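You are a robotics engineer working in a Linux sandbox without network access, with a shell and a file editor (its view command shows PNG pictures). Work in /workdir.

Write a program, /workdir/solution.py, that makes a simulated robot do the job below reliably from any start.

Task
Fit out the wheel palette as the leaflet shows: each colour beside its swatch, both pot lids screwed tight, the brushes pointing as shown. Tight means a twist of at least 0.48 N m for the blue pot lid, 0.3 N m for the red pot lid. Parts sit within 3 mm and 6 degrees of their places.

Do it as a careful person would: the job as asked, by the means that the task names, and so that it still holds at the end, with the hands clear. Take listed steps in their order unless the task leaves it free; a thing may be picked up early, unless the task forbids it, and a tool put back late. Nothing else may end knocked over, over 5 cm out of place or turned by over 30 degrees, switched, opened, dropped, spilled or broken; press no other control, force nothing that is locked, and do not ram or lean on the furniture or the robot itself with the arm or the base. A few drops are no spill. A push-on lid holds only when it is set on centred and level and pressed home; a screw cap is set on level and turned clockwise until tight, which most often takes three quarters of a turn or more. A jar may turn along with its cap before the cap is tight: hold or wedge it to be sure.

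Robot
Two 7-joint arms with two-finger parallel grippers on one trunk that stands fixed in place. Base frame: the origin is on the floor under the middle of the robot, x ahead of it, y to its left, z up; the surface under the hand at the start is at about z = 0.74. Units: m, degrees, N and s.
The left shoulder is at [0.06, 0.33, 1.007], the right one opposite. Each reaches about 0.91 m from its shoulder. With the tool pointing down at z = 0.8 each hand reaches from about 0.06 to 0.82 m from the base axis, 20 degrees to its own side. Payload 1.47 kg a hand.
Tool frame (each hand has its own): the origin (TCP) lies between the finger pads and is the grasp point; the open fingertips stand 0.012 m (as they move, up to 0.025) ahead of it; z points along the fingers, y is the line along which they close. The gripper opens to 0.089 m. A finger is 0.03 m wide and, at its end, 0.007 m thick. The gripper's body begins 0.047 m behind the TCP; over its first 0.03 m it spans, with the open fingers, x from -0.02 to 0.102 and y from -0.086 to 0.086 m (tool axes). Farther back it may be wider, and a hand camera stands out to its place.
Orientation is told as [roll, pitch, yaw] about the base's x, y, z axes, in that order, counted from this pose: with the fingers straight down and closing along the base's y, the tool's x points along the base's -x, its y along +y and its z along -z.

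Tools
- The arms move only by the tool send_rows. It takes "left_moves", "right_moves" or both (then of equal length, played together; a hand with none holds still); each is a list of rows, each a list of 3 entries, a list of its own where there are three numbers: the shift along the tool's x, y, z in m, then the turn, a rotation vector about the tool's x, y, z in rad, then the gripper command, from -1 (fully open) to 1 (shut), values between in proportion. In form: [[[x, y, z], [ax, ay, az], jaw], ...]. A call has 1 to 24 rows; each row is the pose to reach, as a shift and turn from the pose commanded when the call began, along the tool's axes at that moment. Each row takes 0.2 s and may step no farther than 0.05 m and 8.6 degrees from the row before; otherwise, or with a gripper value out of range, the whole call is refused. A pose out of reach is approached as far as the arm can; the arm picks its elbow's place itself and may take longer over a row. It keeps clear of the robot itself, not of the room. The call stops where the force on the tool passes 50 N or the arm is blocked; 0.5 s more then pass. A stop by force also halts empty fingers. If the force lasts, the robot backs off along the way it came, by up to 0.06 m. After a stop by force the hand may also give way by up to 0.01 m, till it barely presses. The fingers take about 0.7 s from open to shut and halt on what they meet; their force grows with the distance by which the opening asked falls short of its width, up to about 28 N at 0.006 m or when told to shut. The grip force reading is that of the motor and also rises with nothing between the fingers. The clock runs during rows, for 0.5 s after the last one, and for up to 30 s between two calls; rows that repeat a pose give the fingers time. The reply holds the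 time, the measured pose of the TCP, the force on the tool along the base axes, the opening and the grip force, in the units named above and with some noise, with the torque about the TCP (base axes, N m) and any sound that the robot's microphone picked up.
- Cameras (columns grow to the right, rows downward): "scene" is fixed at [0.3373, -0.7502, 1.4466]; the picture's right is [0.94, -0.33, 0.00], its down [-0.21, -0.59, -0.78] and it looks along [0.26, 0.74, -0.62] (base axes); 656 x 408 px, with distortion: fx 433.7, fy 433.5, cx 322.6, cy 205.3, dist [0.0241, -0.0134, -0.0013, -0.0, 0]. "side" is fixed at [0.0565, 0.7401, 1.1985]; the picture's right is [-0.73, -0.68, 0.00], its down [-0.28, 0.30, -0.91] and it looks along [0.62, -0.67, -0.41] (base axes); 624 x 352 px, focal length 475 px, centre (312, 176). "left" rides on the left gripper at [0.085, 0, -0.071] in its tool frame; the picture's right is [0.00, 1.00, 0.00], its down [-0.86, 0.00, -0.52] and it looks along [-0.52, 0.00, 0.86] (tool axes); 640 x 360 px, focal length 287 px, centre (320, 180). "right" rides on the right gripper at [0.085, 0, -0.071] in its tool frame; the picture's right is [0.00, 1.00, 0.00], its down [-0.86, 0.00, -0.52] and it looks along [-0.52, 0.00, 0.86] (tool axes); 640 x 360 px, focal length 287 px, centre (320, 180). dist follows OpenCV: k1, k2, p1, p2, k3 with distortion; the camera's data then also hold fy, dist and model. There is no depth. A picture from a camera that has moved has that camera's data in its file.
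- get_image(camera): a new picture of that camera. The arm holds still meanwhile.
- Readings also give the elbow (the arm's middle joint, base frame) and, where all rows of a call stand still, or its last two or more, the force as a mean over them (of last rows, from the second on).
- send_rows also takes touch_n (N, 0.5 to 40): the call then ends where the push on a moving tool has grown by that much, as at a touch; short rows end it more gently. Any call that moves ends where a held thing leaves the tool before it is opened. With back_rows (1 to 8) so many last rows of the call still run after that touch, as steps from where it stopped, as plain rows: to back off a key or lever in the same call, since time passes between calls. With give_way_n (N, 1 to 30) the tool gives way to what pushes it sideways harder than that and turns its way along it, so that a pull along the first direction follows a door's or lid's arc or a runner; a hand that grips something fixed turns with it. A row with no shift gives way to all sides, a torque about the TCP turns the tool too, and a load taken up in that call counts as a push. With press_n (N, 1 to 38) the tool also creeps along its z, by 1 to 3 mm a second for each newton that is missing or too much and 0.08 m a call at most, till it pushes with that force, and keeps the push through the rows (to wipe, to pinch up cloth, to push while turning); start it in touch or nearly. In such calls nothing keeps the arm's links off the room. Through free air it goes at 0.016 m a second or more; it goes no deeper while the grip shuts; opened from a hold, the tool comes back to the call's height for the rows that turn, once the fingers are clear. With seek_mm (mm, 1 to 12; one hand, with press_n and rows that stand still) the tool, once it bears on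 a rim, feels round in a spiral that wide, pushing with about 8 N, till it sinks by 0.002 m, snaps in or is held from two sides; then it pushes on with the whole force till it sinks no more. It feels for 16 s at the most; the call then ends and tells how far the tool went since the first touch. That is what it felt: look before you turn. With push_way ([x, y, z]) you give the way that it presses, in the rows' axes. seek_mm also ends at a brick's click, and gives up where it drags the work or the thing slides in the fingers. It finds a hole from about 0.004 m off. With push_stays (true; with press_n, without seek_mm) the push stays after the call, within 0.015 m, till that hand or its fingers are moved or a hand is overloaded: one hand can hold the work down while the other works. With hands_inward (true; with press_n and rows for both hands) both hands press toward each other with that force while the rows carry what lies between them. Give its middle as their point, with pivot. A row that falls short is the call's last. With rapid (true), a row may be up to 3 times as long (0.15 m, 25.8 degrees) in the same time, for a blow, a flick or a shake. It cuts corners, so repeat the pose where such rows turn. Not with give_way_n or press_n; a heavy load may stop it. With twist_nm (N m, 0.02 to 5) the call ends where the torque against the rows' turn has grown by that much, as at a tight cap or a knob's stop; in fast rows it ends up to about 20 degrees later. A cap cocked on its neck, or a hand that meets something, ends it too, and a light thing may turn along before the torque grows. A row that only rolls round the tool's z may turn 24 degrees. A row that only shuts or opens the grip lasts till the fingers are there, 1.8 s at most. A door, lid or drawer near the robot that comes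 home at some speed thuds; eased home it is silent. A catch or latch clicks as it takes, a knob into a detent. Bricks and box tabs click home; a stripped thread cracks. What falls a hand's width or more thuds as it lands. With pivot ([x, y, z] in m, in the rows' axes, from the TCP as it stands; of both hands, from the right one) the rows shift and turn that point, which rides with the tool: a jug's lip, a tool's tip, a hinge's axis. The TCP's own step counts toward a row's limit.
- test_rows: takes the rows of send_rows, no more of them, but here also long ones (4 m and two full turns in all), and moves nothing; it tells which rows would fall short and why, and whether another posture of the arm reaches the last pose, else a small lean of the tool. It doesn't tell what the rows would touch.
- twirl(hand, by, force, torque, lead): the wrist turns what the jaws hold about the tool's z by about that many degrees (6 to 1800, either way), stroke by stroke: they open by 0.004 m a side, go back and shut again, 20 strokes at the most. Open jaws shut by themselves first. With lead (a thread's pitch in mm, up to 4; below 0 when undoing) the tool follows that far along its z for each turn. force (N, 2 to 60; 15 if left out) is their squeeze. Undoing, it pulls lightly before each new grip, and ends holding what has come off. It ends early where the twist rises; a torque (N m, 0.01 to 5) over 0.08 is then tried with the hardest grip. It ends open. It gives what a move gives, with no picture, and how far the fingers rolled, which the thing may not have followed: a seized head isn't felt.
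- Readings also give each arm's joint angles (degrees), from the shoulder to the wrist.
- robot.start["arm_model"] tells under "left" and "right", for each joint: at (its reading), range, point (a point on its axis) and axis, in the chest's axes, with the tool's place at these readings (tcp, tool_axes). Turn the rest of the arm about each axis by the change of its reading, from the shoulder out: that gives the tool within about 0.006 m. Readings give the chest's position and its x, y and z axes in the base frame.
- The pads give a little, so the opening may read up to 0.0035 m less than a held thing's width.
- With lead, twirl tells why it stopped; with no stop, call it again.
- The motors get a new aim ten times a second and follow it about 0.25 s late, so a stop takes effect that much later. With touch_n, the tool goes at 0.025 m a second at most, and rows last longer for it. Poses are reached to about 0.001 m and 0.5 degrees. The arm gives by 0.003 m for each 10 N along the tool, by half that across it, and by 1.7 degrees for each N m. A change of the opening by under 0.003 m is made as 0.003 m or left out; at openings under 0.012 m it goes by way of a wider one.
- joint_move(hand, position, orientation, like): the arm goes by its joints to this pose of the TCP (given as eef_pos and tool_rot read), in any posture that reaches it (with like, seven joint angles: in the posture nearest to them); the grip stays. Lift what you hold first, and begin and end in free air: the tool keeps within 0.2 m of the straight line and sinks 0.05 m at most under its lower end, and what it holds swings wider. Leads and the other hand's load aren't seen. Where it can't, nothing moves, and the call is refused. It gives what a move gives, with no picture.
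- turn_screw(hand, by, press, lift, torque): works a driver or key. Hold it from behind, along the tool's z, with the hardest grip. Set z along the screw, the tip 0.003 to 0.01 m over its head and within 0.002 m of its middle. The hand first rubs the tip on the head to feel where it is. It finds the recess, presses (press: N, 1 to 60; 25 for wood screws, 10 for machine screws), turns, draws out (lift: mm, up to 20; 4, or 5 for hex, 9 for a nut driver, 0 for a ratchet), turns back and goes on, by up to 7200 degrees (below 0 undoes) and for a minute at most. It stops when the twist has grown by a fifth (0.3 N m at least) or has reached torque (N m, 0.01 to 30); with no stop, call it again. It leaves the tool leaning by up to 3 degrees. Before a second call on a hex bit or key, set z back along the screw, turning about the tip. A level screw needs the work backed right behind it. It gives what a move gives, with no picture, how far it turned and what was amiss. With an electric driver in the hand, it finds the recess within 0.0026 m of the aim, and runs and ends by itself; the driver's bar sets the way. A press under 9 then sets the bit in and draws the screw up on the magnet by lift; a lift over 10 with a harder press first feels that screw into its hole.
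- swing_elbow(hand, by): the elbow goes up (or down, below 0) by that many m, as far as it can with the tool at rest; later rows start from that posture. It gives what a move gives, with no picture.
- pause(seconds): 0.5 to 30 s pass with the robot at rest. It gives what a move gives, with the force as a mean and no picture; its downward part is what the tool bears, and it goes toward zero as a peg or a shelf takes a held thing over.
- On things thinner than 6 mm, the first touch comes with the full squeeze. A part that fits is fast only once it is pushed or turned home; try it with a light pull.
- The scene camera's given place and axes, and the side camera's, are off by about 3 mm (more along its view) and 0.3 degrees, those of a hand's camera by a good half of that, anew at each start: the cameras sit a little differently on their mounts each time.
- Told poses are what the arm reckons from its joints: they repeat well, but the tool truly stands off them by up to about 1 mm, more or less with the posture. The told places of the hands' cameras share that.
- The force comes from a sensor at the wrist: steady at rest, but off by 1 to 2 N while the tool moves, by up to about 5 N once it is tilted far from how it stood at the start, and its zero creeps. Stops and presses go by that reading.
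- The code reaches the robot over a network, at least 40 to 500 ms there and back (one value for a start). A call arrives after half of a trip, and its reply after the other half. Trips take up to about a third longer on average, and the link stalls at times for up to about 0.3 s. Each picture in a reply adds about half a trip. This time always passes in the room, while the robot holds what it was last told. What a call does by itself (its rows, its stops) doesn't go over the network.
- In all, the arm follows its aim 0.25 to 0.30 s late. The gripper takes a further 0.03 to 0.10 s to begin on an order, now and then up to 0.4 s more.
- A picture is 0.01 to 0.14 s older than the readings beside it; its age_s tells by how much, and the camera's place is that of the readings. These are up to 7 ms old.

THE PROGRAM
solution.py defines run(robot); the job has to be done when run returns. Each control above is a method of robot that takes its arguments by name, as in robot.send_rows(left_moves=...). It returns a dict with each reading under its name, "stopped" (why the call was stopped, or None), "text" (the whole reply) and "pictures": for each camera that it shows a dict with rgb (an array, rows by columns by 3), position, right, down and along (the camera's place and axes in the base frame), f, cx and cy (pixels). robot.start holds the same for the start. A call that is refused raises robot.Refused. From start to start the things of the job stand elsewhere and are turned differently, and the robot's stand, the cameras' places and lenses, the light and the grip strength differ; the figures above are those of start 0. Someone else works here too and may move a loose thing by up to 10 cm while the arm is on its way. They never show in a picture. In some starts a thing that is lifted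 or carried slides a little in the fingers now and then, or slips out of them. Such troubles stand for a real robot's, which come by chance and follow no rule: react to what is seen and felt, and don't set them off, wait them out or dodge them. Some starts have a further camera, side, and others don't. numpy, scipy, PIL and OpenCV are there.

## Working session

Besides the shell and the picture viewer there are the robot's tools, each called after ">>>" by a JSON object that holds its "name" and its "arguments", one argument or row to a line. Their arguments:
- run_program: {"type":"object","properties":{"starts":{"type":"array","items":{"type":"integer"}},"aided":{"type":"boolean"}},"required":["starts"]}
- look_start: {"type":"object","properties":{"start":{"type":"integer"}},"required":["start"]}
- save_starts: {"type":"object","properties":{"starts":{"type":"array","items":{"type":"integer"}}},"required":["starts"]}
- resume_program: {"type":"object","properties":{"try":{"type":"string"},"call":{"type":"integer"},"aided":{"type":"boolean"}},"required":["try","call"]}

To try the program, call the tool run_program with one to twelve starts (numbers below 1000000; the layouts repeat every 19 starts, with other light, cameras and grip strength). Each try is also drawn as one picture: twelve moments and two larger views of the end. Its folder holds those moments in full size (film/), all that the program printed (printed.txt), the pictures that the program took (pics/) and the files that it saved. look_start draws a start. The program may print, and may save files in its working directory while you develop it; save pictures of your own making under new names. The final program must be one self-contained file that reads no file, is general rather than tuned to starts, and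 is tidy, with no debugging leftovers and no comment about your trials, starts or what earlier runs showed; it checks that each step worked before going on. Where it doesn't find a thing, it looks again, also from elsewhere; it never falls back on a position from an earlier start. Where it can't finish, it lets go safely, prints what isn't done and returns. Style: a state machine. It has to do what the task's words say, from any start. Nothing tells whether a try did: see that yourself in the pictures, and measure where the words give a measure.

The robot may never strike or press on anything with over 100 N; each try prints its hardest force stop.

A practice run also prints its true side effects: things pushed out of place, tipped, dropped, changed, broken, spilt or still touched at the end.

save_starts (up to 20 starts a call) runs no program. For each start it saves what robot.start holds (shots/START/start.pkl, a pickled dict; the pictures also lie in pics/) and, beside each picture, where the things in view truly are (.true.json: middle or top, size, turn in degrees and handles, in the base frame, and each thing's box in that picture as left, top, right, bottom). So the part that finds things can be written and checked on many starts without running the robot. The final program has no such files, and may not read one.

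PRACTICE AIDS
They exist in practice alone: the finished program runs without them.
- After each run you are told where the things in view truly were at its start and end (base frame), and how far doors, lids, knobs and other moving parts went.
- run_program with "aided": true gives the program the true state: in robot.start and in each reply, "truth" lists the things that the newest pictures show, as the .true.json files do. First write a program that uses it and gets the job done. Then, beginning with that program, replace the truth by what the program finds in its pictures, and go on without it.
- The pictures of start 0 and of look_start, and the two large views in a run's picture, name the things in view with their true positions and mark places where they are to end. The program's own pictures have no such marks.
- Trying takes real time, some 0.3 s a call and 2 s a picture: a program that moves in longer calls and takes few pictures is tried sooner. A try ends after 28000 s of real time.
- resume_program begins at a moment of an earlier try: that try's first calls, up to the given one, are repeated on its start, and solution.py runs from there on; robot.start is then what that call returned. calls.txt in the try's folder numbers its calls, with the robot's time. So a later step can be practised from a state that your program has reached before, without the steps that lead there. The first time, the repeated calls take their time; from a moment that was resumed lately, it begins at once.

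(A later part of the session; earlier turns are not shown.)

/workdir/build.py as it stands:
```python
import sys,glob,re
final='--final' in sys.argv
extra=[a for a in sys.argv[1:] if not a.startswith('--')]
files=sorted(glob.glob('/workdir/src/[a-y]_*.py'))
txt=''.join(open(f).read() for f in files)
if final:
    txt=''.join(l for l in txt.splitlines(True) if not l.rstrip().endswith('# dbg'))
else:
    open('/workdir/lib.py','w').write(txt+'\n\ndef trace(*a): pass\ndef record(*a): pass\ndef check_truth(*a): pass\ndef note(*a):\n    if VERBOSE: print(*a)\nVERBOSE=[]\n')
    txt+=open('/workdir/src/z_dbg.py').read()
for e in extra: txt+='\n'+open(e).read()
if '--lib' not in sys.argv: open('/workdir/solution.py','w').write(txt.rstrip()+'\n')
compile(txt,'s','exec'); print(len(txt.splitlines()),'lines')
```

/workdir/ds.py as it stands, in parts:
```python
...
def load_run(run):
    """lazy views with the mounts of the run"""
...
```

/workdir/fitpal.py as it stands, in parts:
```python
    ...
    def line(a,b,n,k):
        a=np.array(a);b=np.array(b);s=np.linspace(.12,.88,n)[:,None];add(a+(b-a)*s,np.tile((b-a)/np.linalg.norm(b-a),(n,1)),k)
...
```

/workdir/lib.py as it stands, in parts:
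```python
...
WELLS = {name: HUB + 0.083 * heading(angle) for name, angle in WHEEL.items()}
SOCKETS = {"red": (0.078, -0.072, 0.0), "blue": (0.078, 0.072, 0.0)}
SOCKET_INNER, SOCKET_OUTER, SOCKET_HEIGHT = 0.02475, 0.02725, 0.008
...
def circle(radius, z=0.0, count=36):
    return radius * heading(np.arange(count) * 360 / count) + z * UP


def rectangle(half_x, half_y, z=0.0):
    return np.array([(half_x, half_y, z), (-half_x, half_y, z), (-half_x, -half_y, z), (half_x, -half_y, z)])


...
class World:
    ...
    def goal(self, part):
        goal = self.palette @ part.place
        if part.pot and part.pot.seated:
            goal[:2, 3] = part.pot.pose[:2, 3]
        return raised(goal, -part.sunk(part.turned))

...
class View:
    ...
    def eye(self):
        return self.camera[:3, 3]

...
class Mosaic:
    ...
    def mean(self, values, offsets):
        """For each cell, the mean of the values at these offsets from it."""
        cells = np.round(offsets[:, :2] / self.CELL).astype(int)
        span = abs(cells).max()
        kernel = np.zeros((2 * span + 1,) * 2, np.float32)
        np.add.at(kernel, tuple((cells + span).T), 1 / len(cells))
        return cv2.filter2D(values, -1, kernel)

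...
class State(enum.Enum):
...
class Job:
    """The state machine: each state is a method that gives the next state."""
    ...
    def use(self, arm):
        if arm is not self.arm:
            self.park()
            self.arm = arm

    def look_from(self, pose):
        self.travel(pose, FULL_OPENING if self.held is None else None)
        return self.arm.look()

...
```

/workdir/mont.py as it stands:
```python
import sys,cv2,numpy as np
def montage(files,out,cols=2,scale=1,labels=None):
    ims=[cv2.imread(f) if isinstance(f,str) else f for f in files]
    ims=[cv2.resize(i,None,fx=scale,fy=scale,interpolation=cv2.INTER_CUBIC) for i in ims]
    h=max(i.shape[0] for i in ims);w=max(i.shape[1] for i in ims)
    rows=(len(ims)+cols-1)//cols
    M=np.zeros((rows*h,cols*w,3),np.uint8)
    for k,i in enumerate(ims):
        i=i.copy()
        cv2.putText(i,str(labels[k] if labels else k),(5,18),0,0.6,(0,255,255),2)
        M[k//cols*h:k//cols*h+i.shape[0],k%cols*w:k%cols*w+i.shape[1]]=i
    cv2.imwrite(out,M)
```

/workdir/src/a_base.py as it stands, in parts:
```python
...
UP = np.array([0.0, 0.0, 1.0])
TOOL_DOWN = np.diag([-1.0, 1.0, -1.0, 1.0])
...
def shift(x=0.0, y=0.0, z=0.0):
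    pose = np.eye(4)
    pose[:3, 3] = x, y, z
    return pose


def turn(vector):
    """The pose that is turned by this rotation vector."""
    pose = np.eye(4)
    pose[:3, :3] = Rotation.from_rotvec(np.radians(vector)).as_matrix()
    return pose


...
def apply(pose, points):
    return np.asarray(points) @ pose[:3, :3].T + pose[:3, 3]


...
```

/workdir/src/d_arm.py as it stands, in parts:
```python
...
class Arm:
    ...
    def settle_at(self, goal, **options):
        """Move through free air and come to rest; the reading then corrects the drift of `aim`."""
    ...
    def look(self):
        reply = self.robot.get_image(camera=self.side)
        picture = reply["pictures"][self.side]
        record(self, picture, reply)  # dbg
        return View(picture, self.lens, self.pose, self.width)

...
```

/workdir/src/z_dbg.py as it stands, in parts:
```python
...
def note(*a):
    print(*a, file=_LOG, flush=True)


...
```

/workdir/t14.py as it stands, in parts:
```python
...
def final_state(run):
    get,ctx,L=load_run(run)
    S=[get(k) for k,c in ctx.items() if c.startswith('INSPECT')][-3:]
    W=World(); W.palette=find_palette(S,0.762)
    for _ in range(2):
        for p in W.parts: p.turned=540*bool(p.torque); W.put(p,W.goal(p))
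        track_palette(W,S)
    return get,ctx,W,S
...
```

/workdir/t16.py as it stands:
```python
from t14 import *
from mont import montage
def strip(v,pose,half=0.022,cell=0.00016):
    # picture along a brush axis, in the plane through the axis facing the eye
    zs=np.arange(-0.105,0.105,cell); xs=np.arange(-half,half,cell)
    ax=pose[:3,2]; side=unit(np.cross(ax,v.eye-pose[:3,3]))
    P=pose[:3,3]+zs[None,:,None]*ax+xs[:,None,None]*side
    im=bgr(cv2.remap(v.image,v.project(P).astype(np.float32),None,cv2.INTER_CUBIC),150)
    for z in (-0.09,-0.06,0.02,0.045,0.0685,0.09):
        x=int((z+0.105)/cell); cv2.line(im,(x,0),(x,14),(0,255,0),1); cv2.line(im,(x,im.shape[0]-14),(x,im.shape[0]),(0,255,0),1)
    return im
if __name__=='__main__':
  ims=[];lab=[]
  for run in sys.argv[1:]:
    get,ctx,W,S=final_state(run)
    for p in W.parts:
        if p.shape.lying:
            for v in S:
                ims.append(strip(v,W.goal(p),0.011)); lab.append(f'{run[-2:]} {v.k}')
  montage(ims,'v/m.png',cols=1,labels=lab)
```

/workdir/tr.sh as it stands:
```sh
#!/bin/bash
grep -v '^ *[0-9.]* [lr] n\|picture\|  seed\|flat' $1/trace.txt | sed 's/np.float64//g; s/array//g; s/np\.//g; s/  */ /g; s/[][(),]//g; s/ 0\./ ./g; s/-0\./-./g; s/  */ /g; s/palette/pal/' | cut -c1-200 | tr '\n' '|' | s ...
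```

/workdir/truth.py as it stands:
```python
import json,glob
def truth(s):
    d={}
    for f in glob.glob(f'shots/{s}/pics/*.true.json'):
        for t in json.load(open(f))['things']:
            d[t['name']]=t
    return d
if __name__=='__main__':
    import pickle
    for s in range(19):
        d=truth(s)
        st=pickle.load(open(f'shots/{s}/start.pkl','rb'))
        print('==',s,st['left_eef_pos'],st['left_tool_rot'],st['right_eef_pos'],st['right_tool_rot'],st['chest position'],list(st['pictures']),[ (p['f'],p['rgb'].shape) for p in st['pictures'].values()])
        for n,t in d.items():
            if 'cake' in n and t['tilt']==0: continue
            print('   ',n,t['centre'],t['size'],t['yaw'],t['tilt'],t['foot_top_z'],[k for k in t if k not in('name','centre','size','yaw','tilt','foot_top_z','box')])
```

View /workdir/v/m.png

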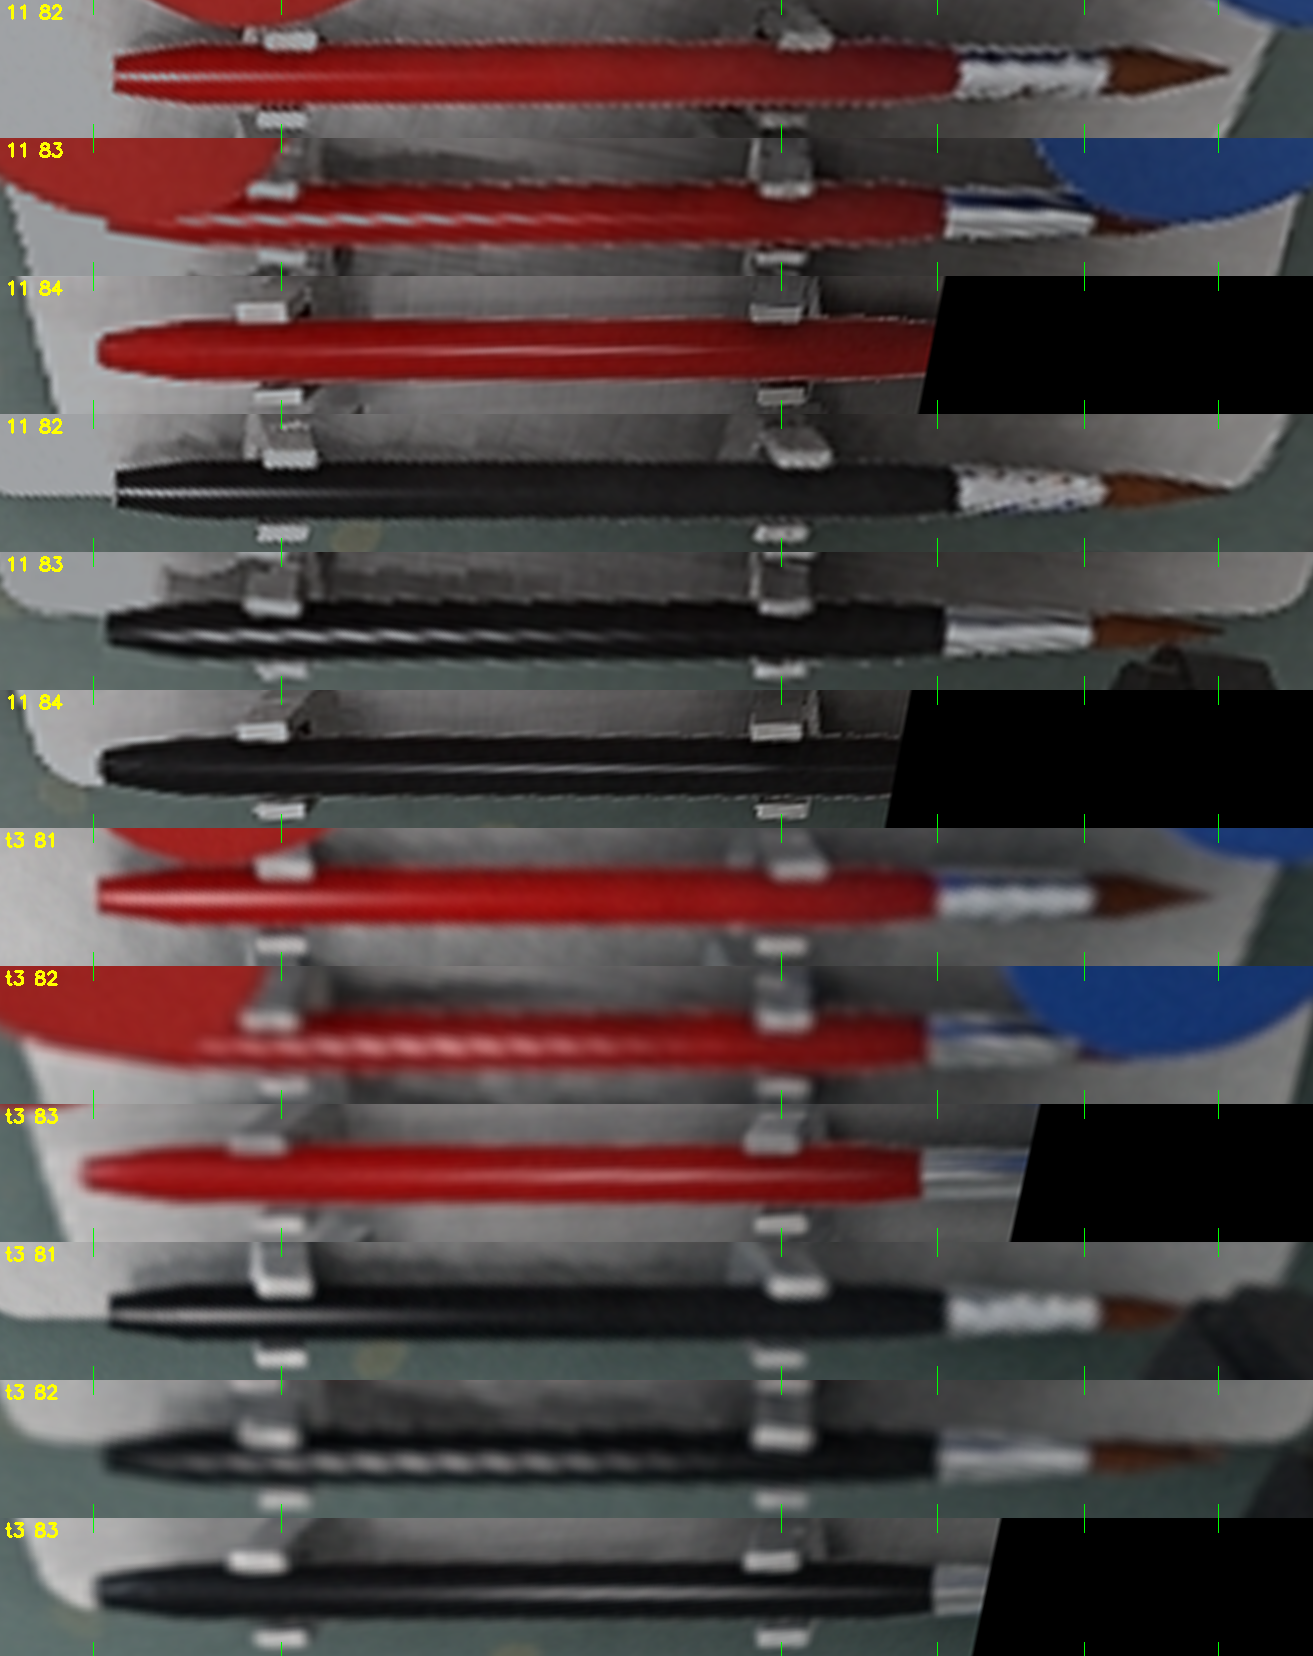

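```bash
cd /workdir && for s in 11 3 8 16; do echo == $s; ./tr.sh runs/013_start$s 260 | grep -A1 'brush' | grep -v '^--' | tail -14; done; ls runs/00[2-9]*/pics | head -80
```

```text
== 11
SURVEY |calibrated .89 6.729e-01 1.000e-04 7.620e-01 -89.91| found red pot .7785 -.29 .7705 0 .73 0| found red lid .6929 -.2128 .7543 0 .72 0| found red brush .5555 -.2931 .771 0 .66 0| found blue pot .7783 -.2131 .7705 0 .77 0| found blue lid .6929 -.2897 .75
APPROACH yellow cake| sight yellow cake .83 -.2 -.2 1.3| TRUTH -.3 .4 . t 0 0| plan left 1 5.3 15 15
APPROACH black brush| sight black brush .65 .1 .1 .5| plan right 1 .3 0 0
ALIGN black brush| pal .75 -.4 -.1 -.03
SEAT black brush| gap .2 . .
CHECK black brush| pal .76 -.1 .1 -.0| sight black brush .62 .6 -.3 .3
APPROACH red brush| sight red brush .65 -.5 -.3 .7| plan right 1 .3 1 0
ALIGN red brush| pal .81 .3 -.1 -.03
SEAT red brush| gap 1.6 . .
CHECK red brush| pal .79 -. .6 .02| sight red brush .73 .4 -.4 1.5
INSPECT red brush| pal .88 .3 -.4 -.02| sight pink cake .79 -.1 -.1 .6| sight red cake .78 -.5 .3 .1| sight orange cake .79 .2 .5 .6| sight yellow cake .81 .3 .2 .7| sight green cake .79 .4 .1 .8| sight teal cake .86 -. -. .6| sight blue cake .79 . .2 .7| sigh
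FINISH red brush|
== 3
SURVEY |calibrated .72 .6225 -.0491 .7621 -89.96| found red pot .7277 -.3392 .7706 0 .71 0| found red lid .6423 -.2613 .7543 0 .66 0| found red brush .5052 -.3419 .7714 0 .62 0| found blue pot .7275 -.2617 .7706 0 .7 0| found blue lid .6425 -.3389 .7543 0 .72 
APPROACH yellow cake| sight yellow cake .81 .2 -.2 .4| TRUTH -.7 1.3 .1 t 0 0| plan left 1 2.9 5 5
APPROACH black brush| sight black brush .5 -.4 -.9 1.0| plan right 1 .3 0 0
ALIGN black brush| pal .68 -.5 -.4 .07
SEAT black brush| gap 1.6 . .
CHECK black brush| pal .66 .4 .4 .06| sight black brush .62 -.5 -.9 .8
APPROACH red brush| sight red brush .55 -.2 -.1 1.2| plan right 1 .3 0 0
ALIGN red brush| pal .74 -.3 -.9 -.05
SEAT red brush| gap 1.1 . .
CHECK red brush| pal .82 .2 -.1 -.02| sight red brush .62 .1 . 1.3
INSPECT red brush| pal .88 . -.3 -.16| sight pink cake .75 .1 -.2 .5| sight red cake .7 .1 .1 .3| sight orange cake .73 -.4 -.1 .4| sight yellow cake .78 -.4 -. .3| sight green cake .73 -.1 -.2 .6| sight teal cake .73 .2 -.1 .4| sight blue cake .65 .1 -.1 .5| 
FINISH red brush|
== 8
SURVEY |calibrated .87 .6485 -.0409 .762 86.14| found red pot .7284 -.3399 .7705 0 .73 0| found red lid .6233 -.2607 .7543 0 .81 0| found red brush .5061 -.3449 .7708 0 .64 0| found blue pot .7286 -.2633 .7705 0 .75 0| found blue lid .6432 -.3398 .7543 0 .75 0
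APPROACH pink cake| sight pink cake .82 .9 -.1 .7| TRUTH .8 .3 -.3 t 30 30| plan right 1 1.5 30 0
APPROACH black brush| sight black brush .65 -.1 -.9 .7| plan right 1 2.2 10 14
ALIGN black brush| pal .75 -. .1 -.03
SEAT black brush| gap 2.9 . .
CHECK black brush| pal .77 .2 .1 -.01| sight black brush .67 -.1 -.4 .4
APPROACH red brush| sight red brush .65 -.7 .2 1.3| plan right 1 1.4 10 11
ALIGN red brush| pal .78 -.1 -.4 .11
SEAT red brush| gap .9 . .
CHECK red brush| pal .76 .1 .1 .01| sight red brush .73 .7 .1 .7
INSPECT red brush| pal .9 -.2 -. -.13| sight pink cake .8 .1 .2 .6| sight red cake .73 . . .4| sight orange cake .8 -.1 . .5| sight yellow cake .82 -.1 -. .3| sight green cake .72 .1 -.3 1.4| sight teal cake .72 .1 .1 .9| sight blue cake .58 .1 .1 .4| sight pu
FINISH red brush|
== 16
SURVEY |calibrated .64 .5961 -.1154 .7621 -175.43| found red pot .7277 -.3912 .7706 0 .71 0| found red lid .6425 -.3132 .7544 0 .68 0| found red brush .5048 -.3951 .7715 1 .63 0| found blue pot .7279 -.3142 .7706 0 .75 0| found blue lid .6124 -.4244 .7544 0 .7
APPROACH yellow cake| sight yellow cake .81 -.1 .3 .4| TRUTH .2 .7 .1 t 0 0| plan left 0 .0 0 0
APPROACH red brush| sight red brush .62 -.6 -1.1 .8| plan right 1 .5 0 0
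ALIGN red brush| pal .86 .1 .1 -.03
SEAT red brush| gap 1.0 . .
CHECK red brush| pal .84 .4 -. .02| sight red brush .76 .6 -.2 1.4
APPROACH black brush| sight black brush .63 -.2 .4 .8| plan right 1 .5 0 0
ALIGN black brush| pal .77 -.2 -.2 -.04
SEAT black brush| gap 1.4 . .
CHECK black brush| pal .8 -.2 -.3 -.04| sight black brush .61 . .2 .5
INSPECT black brush| pal .9 .2 .9 .06| sight pink cake .74 .2 -.1 .6| sight red cake .69 . . .5| sight orange cake .8 .1 -. .3| sight yellow cake .85 .1 -.1 .4| sight green cake .75 -.2 -.3 .9| sight teal cake .76 .1 -.2 .8| sight blue cake .71 .2 .2 .6| sight
FINISH black brush|
runs/002_start0/pics:
000_left.json
000_left.png
000_right.json
000_right.png
000_scene.json
000_scene.png
000_side.json
000_side.png
003_right.json
003_right.png
006_right.json
006_right.png
008_right.json
008_right.png
011_right.json
011_right.png
013_right.json
013_right.png
016_right.json
016_right.png
018_right.json
018_right.png
020_right.json
020_right.png
023_right.json
023_right.png
025_right.json
025_right.png

runs/003_start0/pics:
000_left.json
000_left.png
000_right.json
000_right.png
000_scene.json
000_scene.png
000_side.json
000_side.png
003_right.json
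003_right.png
006_right.json
006_right.png
009_right.json
009_right.png
011_right.json
011_right.png
013_right.json
013_right.png
016_right.json
016_right.png
018_right.json
018_right.png
020_right.json
020_right.png
023_right.json
023_right.png
025_right.json
025_right.png
027_right.json
027_right.png
031_right.json
031_right.png
033_right.json
033_right.png
036_right.json
036_right.png
039_right.json
039_right.png
041_right.json
041_right.png
068_right.json
068_right.png
070_right.json
070_right.png
073_left.json
073_left.png
080_left.json
080_left.png
```

```bash
cd /workdir && export OMP_NUM_THREADS=1 OPENBLAS_NUM_THREADS=1 && cat > t17.py <<'E'
from t16 import *
run=sys.argv[1]
get,ctx,W,S=final_state(run)
ks=[k for k,c in ctx.items() if 'black brush' in c and not c.startswith('INSPECT')]
ims=[cv2.imread(get(k).file) for k in ks]
p=[p for p in W.parts if p.name=='black brush'][0]
v=get(ks[-1]); 
montage(ims+[ims[-1]*0],'v/a.png',cols=2,labels=[ctx[k] for k in ks]+[''])
A=cv2.imread('v/a.png'); s=strip(v,W.goal(p),0.011,0.21/1280)
cv2.imwrite('v/m.png',np.vstack([A,s[:,:1280]]))
E
python t17.py runs/013_start11
```

```text
(no output)
```

View /workdir/v/m.png

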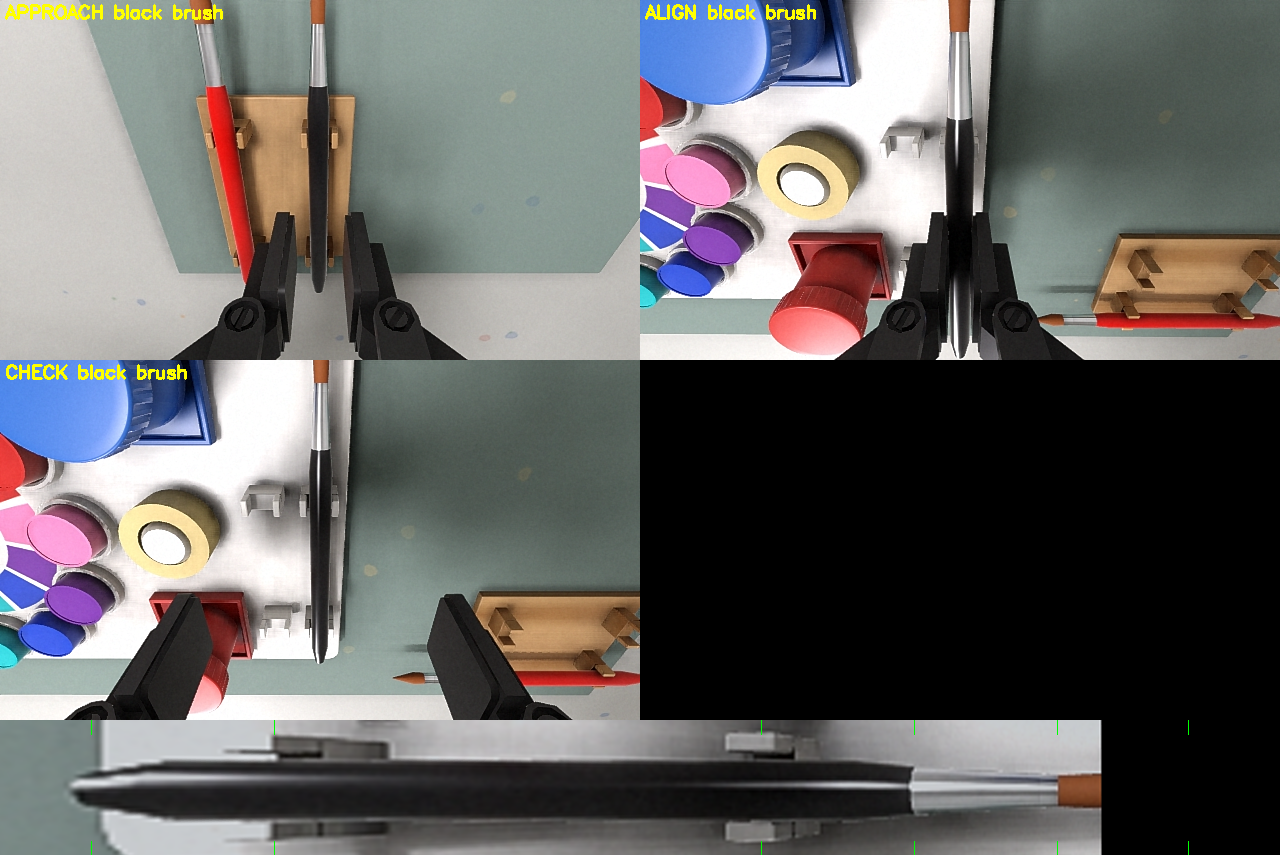

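```bash
cd /workdir && python - <<'E'
import glob,json,cv2
from mont import montage
fs=[f for f in sorted(glob.glob('runs/00[23]_start0/pics/*.png')) if '/000_' not in f]
montage(fs,'v/m.png',cols=6,scale=0.45,labels=[f[5:8]+'/'+f.split('/')[-1][:5] for f in fs])
E
```

```text
(no output)
```

View /workdir/v/m.png

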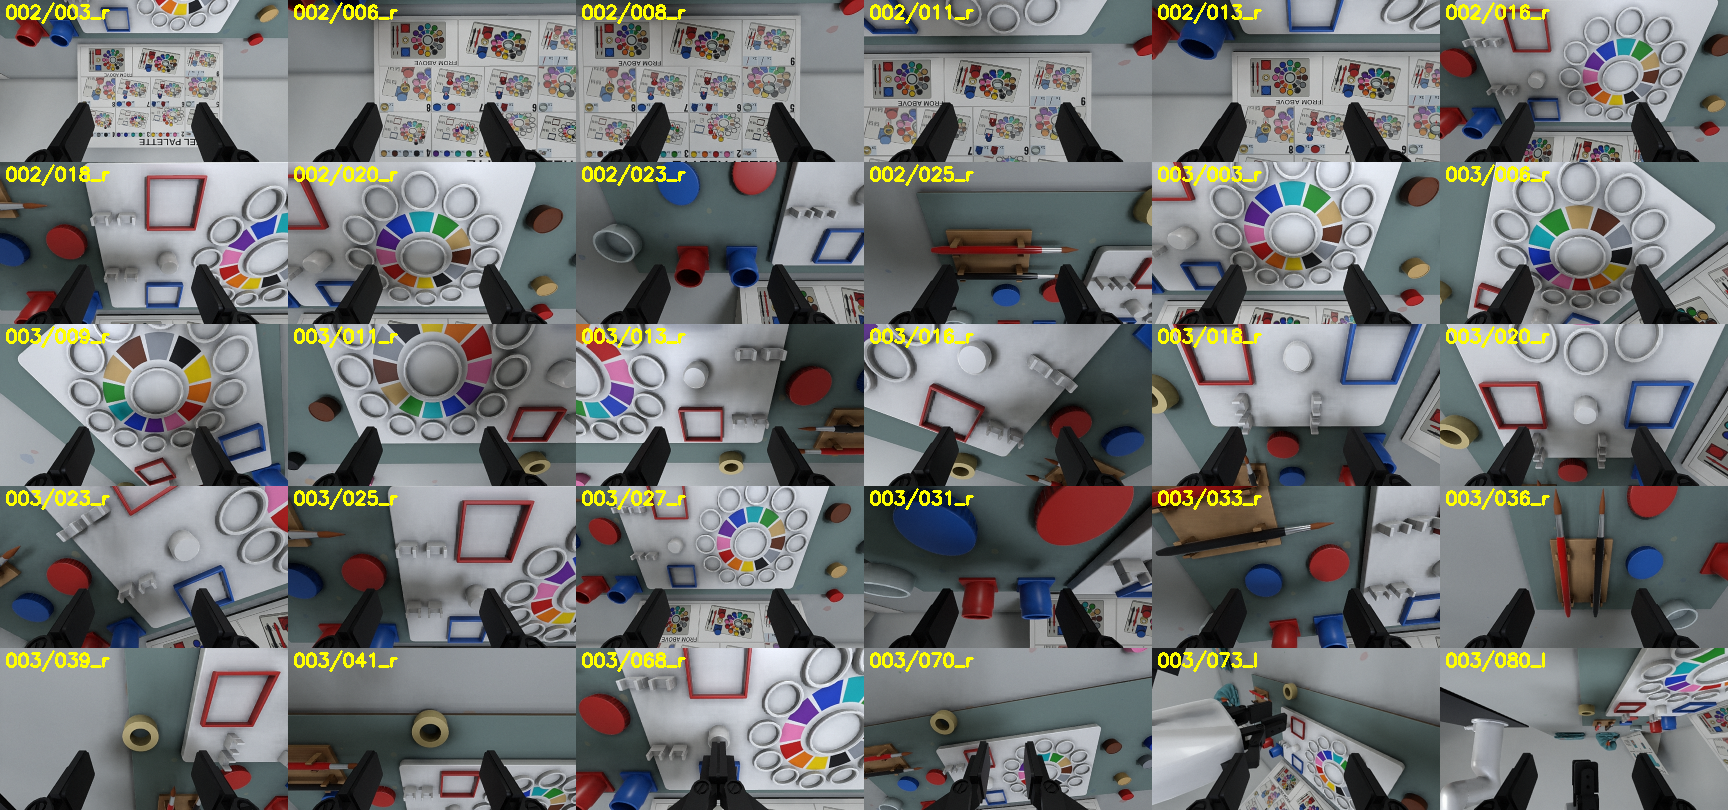

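```bash
cd /workdir && cat > x_look.py <<'E'
def run(robot):
    job, state = Job(robot), State.FIND_PALETTE
    while state is not State.CHOOSE:
        note(state.name); state = getattr(job, state.value)()
    W = job.world; job.use(job.arms[1]); arm = job.arm
    _pickle.dump((W.palette, W.mat, {p.name: p.pose for p in W.parts}), open('world.pkl', 'wb'))
    red = [p for p in W.parts if p.name == 'red brush'][0]
    note('BRUSH')
    for along in (-0.09, -0.06, -0.02, 0.02, 0.045, 0.068, 0.09):
        p = apply(red.pose, (0, 0, along))
        pose = shift(p[0] + 0.075, p[1], 0.83) @ turn(UP * -3) @ TOOL_DOWN
        job.look_from(pose)
    note('LEAFLET')
    m = W.mat[:3, 3]
    arm.settle_at(shift(m[0] + 0.05, m[1] - 0.15, 0.92) @ TOOL_DOWN)
    for dy, dx, dz, pitch in ((-0.15, 0.17, 0.85, 31), (-0.13, 0.185, 0.835, 31), (-0.15, 0.19, 0.835, 31), (-0.17, 0.19, 0.84, 31), (-0.16, 0.195, 0.85, 25), (-0.14, 0.195, 0.85, 25),
                              (0.0, 0.185, 0.84, 31), (0.13, 0.17, 0.84, 31)):
        arm.settle_at(shift(m[0] + dx, m[1] + dy, dz) @ turn((0, -pitch, 0)) @ TOOL_DOWN, touch_n=3.0)
        arm.look()
    arm.settle_at(shift(m[0] + 0.05, m[1], 0.92) @ TOOL_DOWN)
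E
python build.py x_look.py
```

```text
1677 lines
```

>>> {"name": "run_program", "arguments": {
  "starts": [0,7],
  "aided": true
}}

```text
start 0: the program ran to its end; ended at 140 s after 72 calls; force stops 0; side effects: none; picture: runs/014_start0/film.png
truly, at the start (base frame, m): wheel palette middle [0.623, 0.0, 0.765], turned -90.0 degrees; green colour cake middle [0.464, 0.387, 0.756], turned -77.0 degrees; pink colour cake middle [0.385, 0.199, 0.748], turned -1.0 degrees; black colour cake middle [0.465, 0.301, 0.756], turned -41.0 degrees; yellow colour cake middle [0.582, 0.39, 0.756], turned -34.0 degrees; blue colour cake middle [0.578, 0.284, 0.756], turned -94.0 degrees; brown colour cake middle [0.572, 0.199, 0.756], turned 35.0 degrees; red colour cake middle [0.759, 0.277, 0.756], turned 159.0 degrees; grey colour cake middle [0.633, 0.289, 0.756], turned 90.0 degrees; teal colour cake middle [0.65, 0.336, 0.756], turned -114.0 degrees; orange colour cake middle [0.687, 0.401, 0.754], turned 148.0 degrees; beige colour cake middle [0.686, 0.249, 0.756], turned 62.0 degrees; purple colour cake middle [0.739, 0.404, 0.753], turned 170.0 degrees; mixing cup middle [0.693, -0.394, 0.759], turned 113.0 degrees; masking tape roll middle [0.457, -0.121, 0.757], turned -173.0 degrees; blue water pot middle [0.728, -0.213, 0.77], turned -90.0 degrees
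truly, at the end (base frame, m): wheel palette middle [0.623, 0.0, 0.765], turned -90.0 degrees; green colour cake middle [0.464, 0.387, 0.756], turned -77.0 degrees; pink colour cake middle [0.385, 0.199, 0.748], turned -1.0 degrees; black colour cake middle [0.465, 0.301, 0.756], turned -41.0 degrees; yellow colour cake middle [0.582, 0.39, 0.756], turned -34.0 degrees; blue colour cake middle [0.578, 0.284, 0.756], turned -94.0 degrees; brown colour cake middle [0.572, 0.199, 0.756], turned 35.0 degrees; red colour cake middle [0.759, 0.277, 0.756], turned 159.0 degrees; grey colour cake middle [0.633, 0.289, 0.756], turned 90.0 degrees; teal colour cake middle [0.65, 0.336, 0.756], turned -114.0 degrees; orange colour cake middle [0.687, 0.401, 0.754], turned 148.0 degrees; beige colour cake middle [0.686, 0.249, 0.756], turned 62.0 degrees; purple colour cake middle [0.739, 0.404, 0.753], turned 170.0 degrees; mixing cup middle [0.693, -0.394, 0.759], turned 113.0 degrees; masking tape roll middle [0.457, -0.121, 0.757], turned -173.0 degrees; blue water pot middle [0.728, -0.213, 0.77], turned -90.0 degrees

start 7: the program ran to its end; ended at 131 s after 70 calls; force stops 0; side effects: none; picture: runs/014_start7/film.png
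truly, at the start (base frame, m): wheel palette middle [0.623, -0.1, 0.765], turned -90.0 degrees; green colour cake middle [0.381, 0.045, 0.748], turned 83.0 degrees; pink colour cake middle [0.384, 0.204, 0.748], turned -101.0 degrees; black colour cake middle [0.435, 0.208, 0.753], turned 149.0 degrees; yellow colour cake middle [0.617, 0.285, 0.756], turned 65.0 degrees; blue colour cake middle [0.581, 0.216, 0.756], turned -141.0 degrees; brown colour cake middle [0.769, 0.225, 0.754], turned 81.0 degrees; red colour cake middle [0.753, 0.139, 0.756], turned 138.0 degrees; grey colour cake middle [0.584, 0.142, 0.756], turned -94.0 degrees; teal colour cake middle [0.712, 0.226, 0.756], turned 83.0 degrees; orange colour cake middle [0.644, 0.209, 0.756], turned -153.0 degrees; beige colour cake middle [0.696, 0.168, 0.756], turned -90.0 degrees; purple colour cake middle [0.633, 0.157, 0.756], turned -3.0 degrees; mixing cup middle [0.72, -0.49, 0.759], turned 36.0 degrees; masking tape roll middle [0.437, -0.281, 0.755], turned -47.0 degrees; blue water pot middle [0.728, -0.313, 0.77], turned -90.0 degrees
truly, at the end (base frame, m): wheel palette middle [0.623, -0.1, 0.765], turned -90.0 degrees; green colour cake middle [0.381, 0.045, 0.748], turned 83.0 degrees; pink colour cake middle [0.384, 0.204, 0.748], turned -101.0 degrees; black colour cake middle [0.435, 0.208, 0.753], turned 149.0 degrees; yellow colour cake middle [0.617, 0.285, 0.756], turned 65.0 degrees; blue colour cake middle [0.581, 0.216, 0.756], turned -141.0 degrees; brown colour cake middle [0.769, 0.225, 0.754], turned 81.0 degrees; red colour cake middle [0.753, 0.139, 0.756], turned 138.0 degrees; grey colour cake middle [0.584, 0.142, 0.756], turned -94.0 degrees; teal colour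 cake middle [0.712, 0.226, 0.756], turned 83.0 degrees; orange colour cake middle [0.644, 0.209, 0.756], turned -153.0 degrees; beige colour cake middle [0.696, 0.168, 0.756], turned -90.0 degrees; purple colour cake middle [0.633, 0.157, 0.756], turned -3.0 degrees; mixing cup middle [0.72, -0.49, 0.759], turned 36.0 degrees; masking tape roll middle [0.437, -0.281, 0.755], turned -47.0 degrees; blue water pot middle [0.728, -0.313, 0.77], turned -90.0 degrees
```

```bash
cd /workdir && export OMP_NUM_THREADS=1 OPENBLAS_NUM_THREADS=1 && python - <<'E'
from ds import *
from mont import montage
get,ctx,L=load_run('runs/014_start0')
ks=[k for k,c in ctx.items() if c=='LEAFLET']; kb=[k for k,c in ctx.items() if c=='BRUSH']
print(ks,kb)
montage([get(k).file for k in (ks[1],ks[3],ks[4],ks[6],kb[0],kb[4])],'v/m.png',cols=2)
E
```

```text
[22, 23, 24, 25, 26, 27, 28, 29] [15, 16, 17, 18, 19, 20, 21]
```

View /workdir/v/m.png

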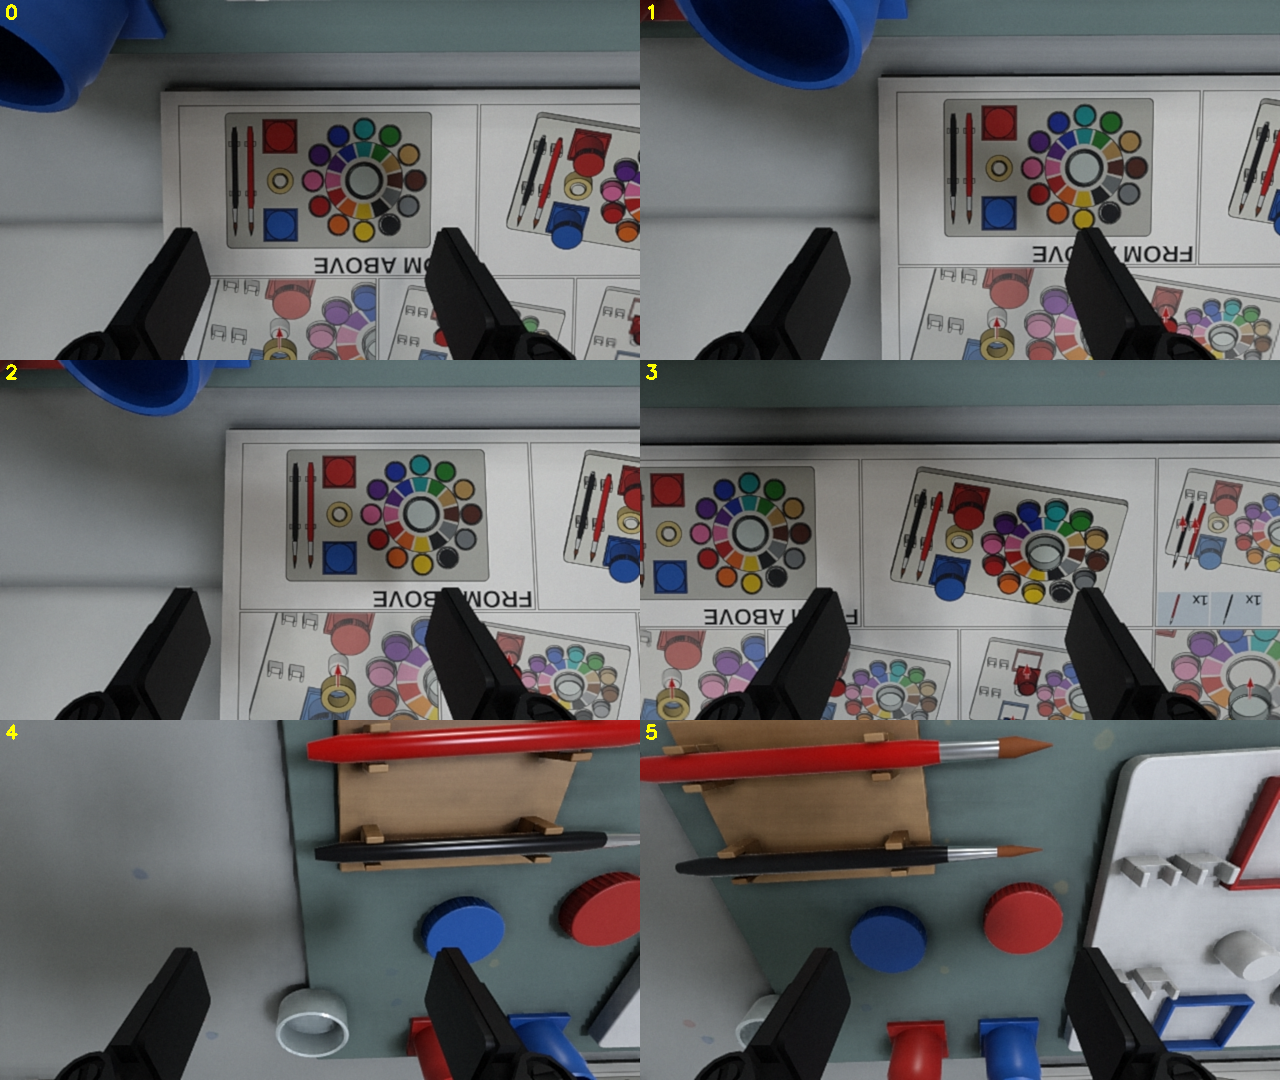

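```bash
cd /workdir && export OMP_NUM_THREADS=1 OPENBLAS_NUM_THREADS=1 && cat > t18.py <<'E'
from ds import *
from mont import montage
C=0.0002
us=np.arange(-0.18,0.18,C); vs=np.arange(0.125,-0.125,-C)
def px(u,v): return np.array([(u-us[0])/C,(vs[0]-v)/C])
get,ctx,L=load_run('runs/014_start0')
v=get(23); im=cv2.imread(v.file)
# rough homography from the plate's corners in picture 23
src=np.float32([[226,113],[432,112],[431,247],[227,248]]); dst=np.float32([px(.165,-.109),px(-.165,-.109),px(-.165,.109),px(.165,.109)])
H=cv2.getPerspectiveTransform(src,dst); size=(len(us),len(vs))
ref=cv2.warpPerspective(im,H,size,flags=cv2.INTER_CUBIC)
acc=[ref.astype(np.float32)]
sift=cv2.SIFT_create(); k0,d0=sift.detectAndCompute(cv2.resize(ref,None,fx=.25,fy=.25,interpolation=cv2.INTER_AREA),None)
for run in ('runs/014_start0','runs/014_start7'):
    get,ctx,L=load_run(run)
    for k in [k for k,c in ctx.items() if c=='LEAFLET'][:6]:
        im=cv2.imread(get(k).file); k1,d1=sift.detectAndCompute(cv2.resize(im,None,fx=2,fy=2),None)
        m=[a for a,b in cv2.BFMatcher().knnMatch(d0,d1,k=2) if a.distance<0.75*b.distance]
        Hk,inl=cv2.findHomography(np.float32([k1[a.trainIdx].pt for a in m])/2-.25,np.float32([k0[a.queryIdx].pt for a in m])*4+1.5,cv2.RANSAC,8)
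        w=cv2.warpPerspective(im,Hk,size,flags=cv2.INTER_CUBIC)
        g=lambda a: cv2.cvtColor(cv2.resize(a,None,fx=.25,fy=.25,interpolation=cv2.INTER_AREA),cv2.COLOR_BGR2GRAY).astype(np.float32)
        mask=np.zeros(g(w).shape,np.uint8); mask[10:-25,10:-10]=1
        cc,Wm=cv2.findTransformECC(g(ref),g(w),np.eye(3,dtype=np.float32),cv2.MOTION_HOMOGRAPHY,(3,100,1e-6),mask,3)
        S=np.array([[4,0,1.5],[0,4,1.5],[0,0,1]]); Hk=S@np.linalg.inv(Wm)@np.linalg.inv(S)@Hk
        w=cv2.warpPerspective(im,Hk,size,flags=cv2.INTER_CUBIC).astype(np.float32); print(k,inl.sum(),round(cc,3))
        if cc>0.93: acc.append(w*ref.mean()/w.mean())
A=np.mean(acc,0); np.save('v/leaf.npy',A)
out=np.clip(A*1.6,0,255).astype(np.uint8)
for n,c in WELLS.items(): cv2.circle(out,tuple(np.round(px(*c[:2])).astype(int)),int(0.0184/C),(0,255,0),1)
for c in SOCKETS.values(): cv2.rectangle(out,tuple(np.round(px(c[0]-SOCKET_OUTER,c[1]-SOCKET_OUTER)).astype(int)),tuple(np.round(px(c[0]+SOCKET_OUTER,c[1]+SOCKET_OUTER)).astype(int)),(0,255,0),1)
for z in (-0.09,-0.06,0.02,0.045,0.0685,0.09):
    for a in (0.11,0.136,0.162): cv2.line(out,tuple(np.round(px(a,z)).astype(int)),tuple(np.round(px(a+0.006,z)).astype(int)),(0,255,0),1)
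cv2.imwrite('v/m.png',out)
E
python t18.py
```

```text
22 71 0.95
23 148 1.0
24 93 0.879
25 97 0.889
26 89 0.918
27 82 0.928
22 57 0.935
23 76 0.971
24 39 0.845
25 47 0.861
26 42 0.86
27 44 0.865
```

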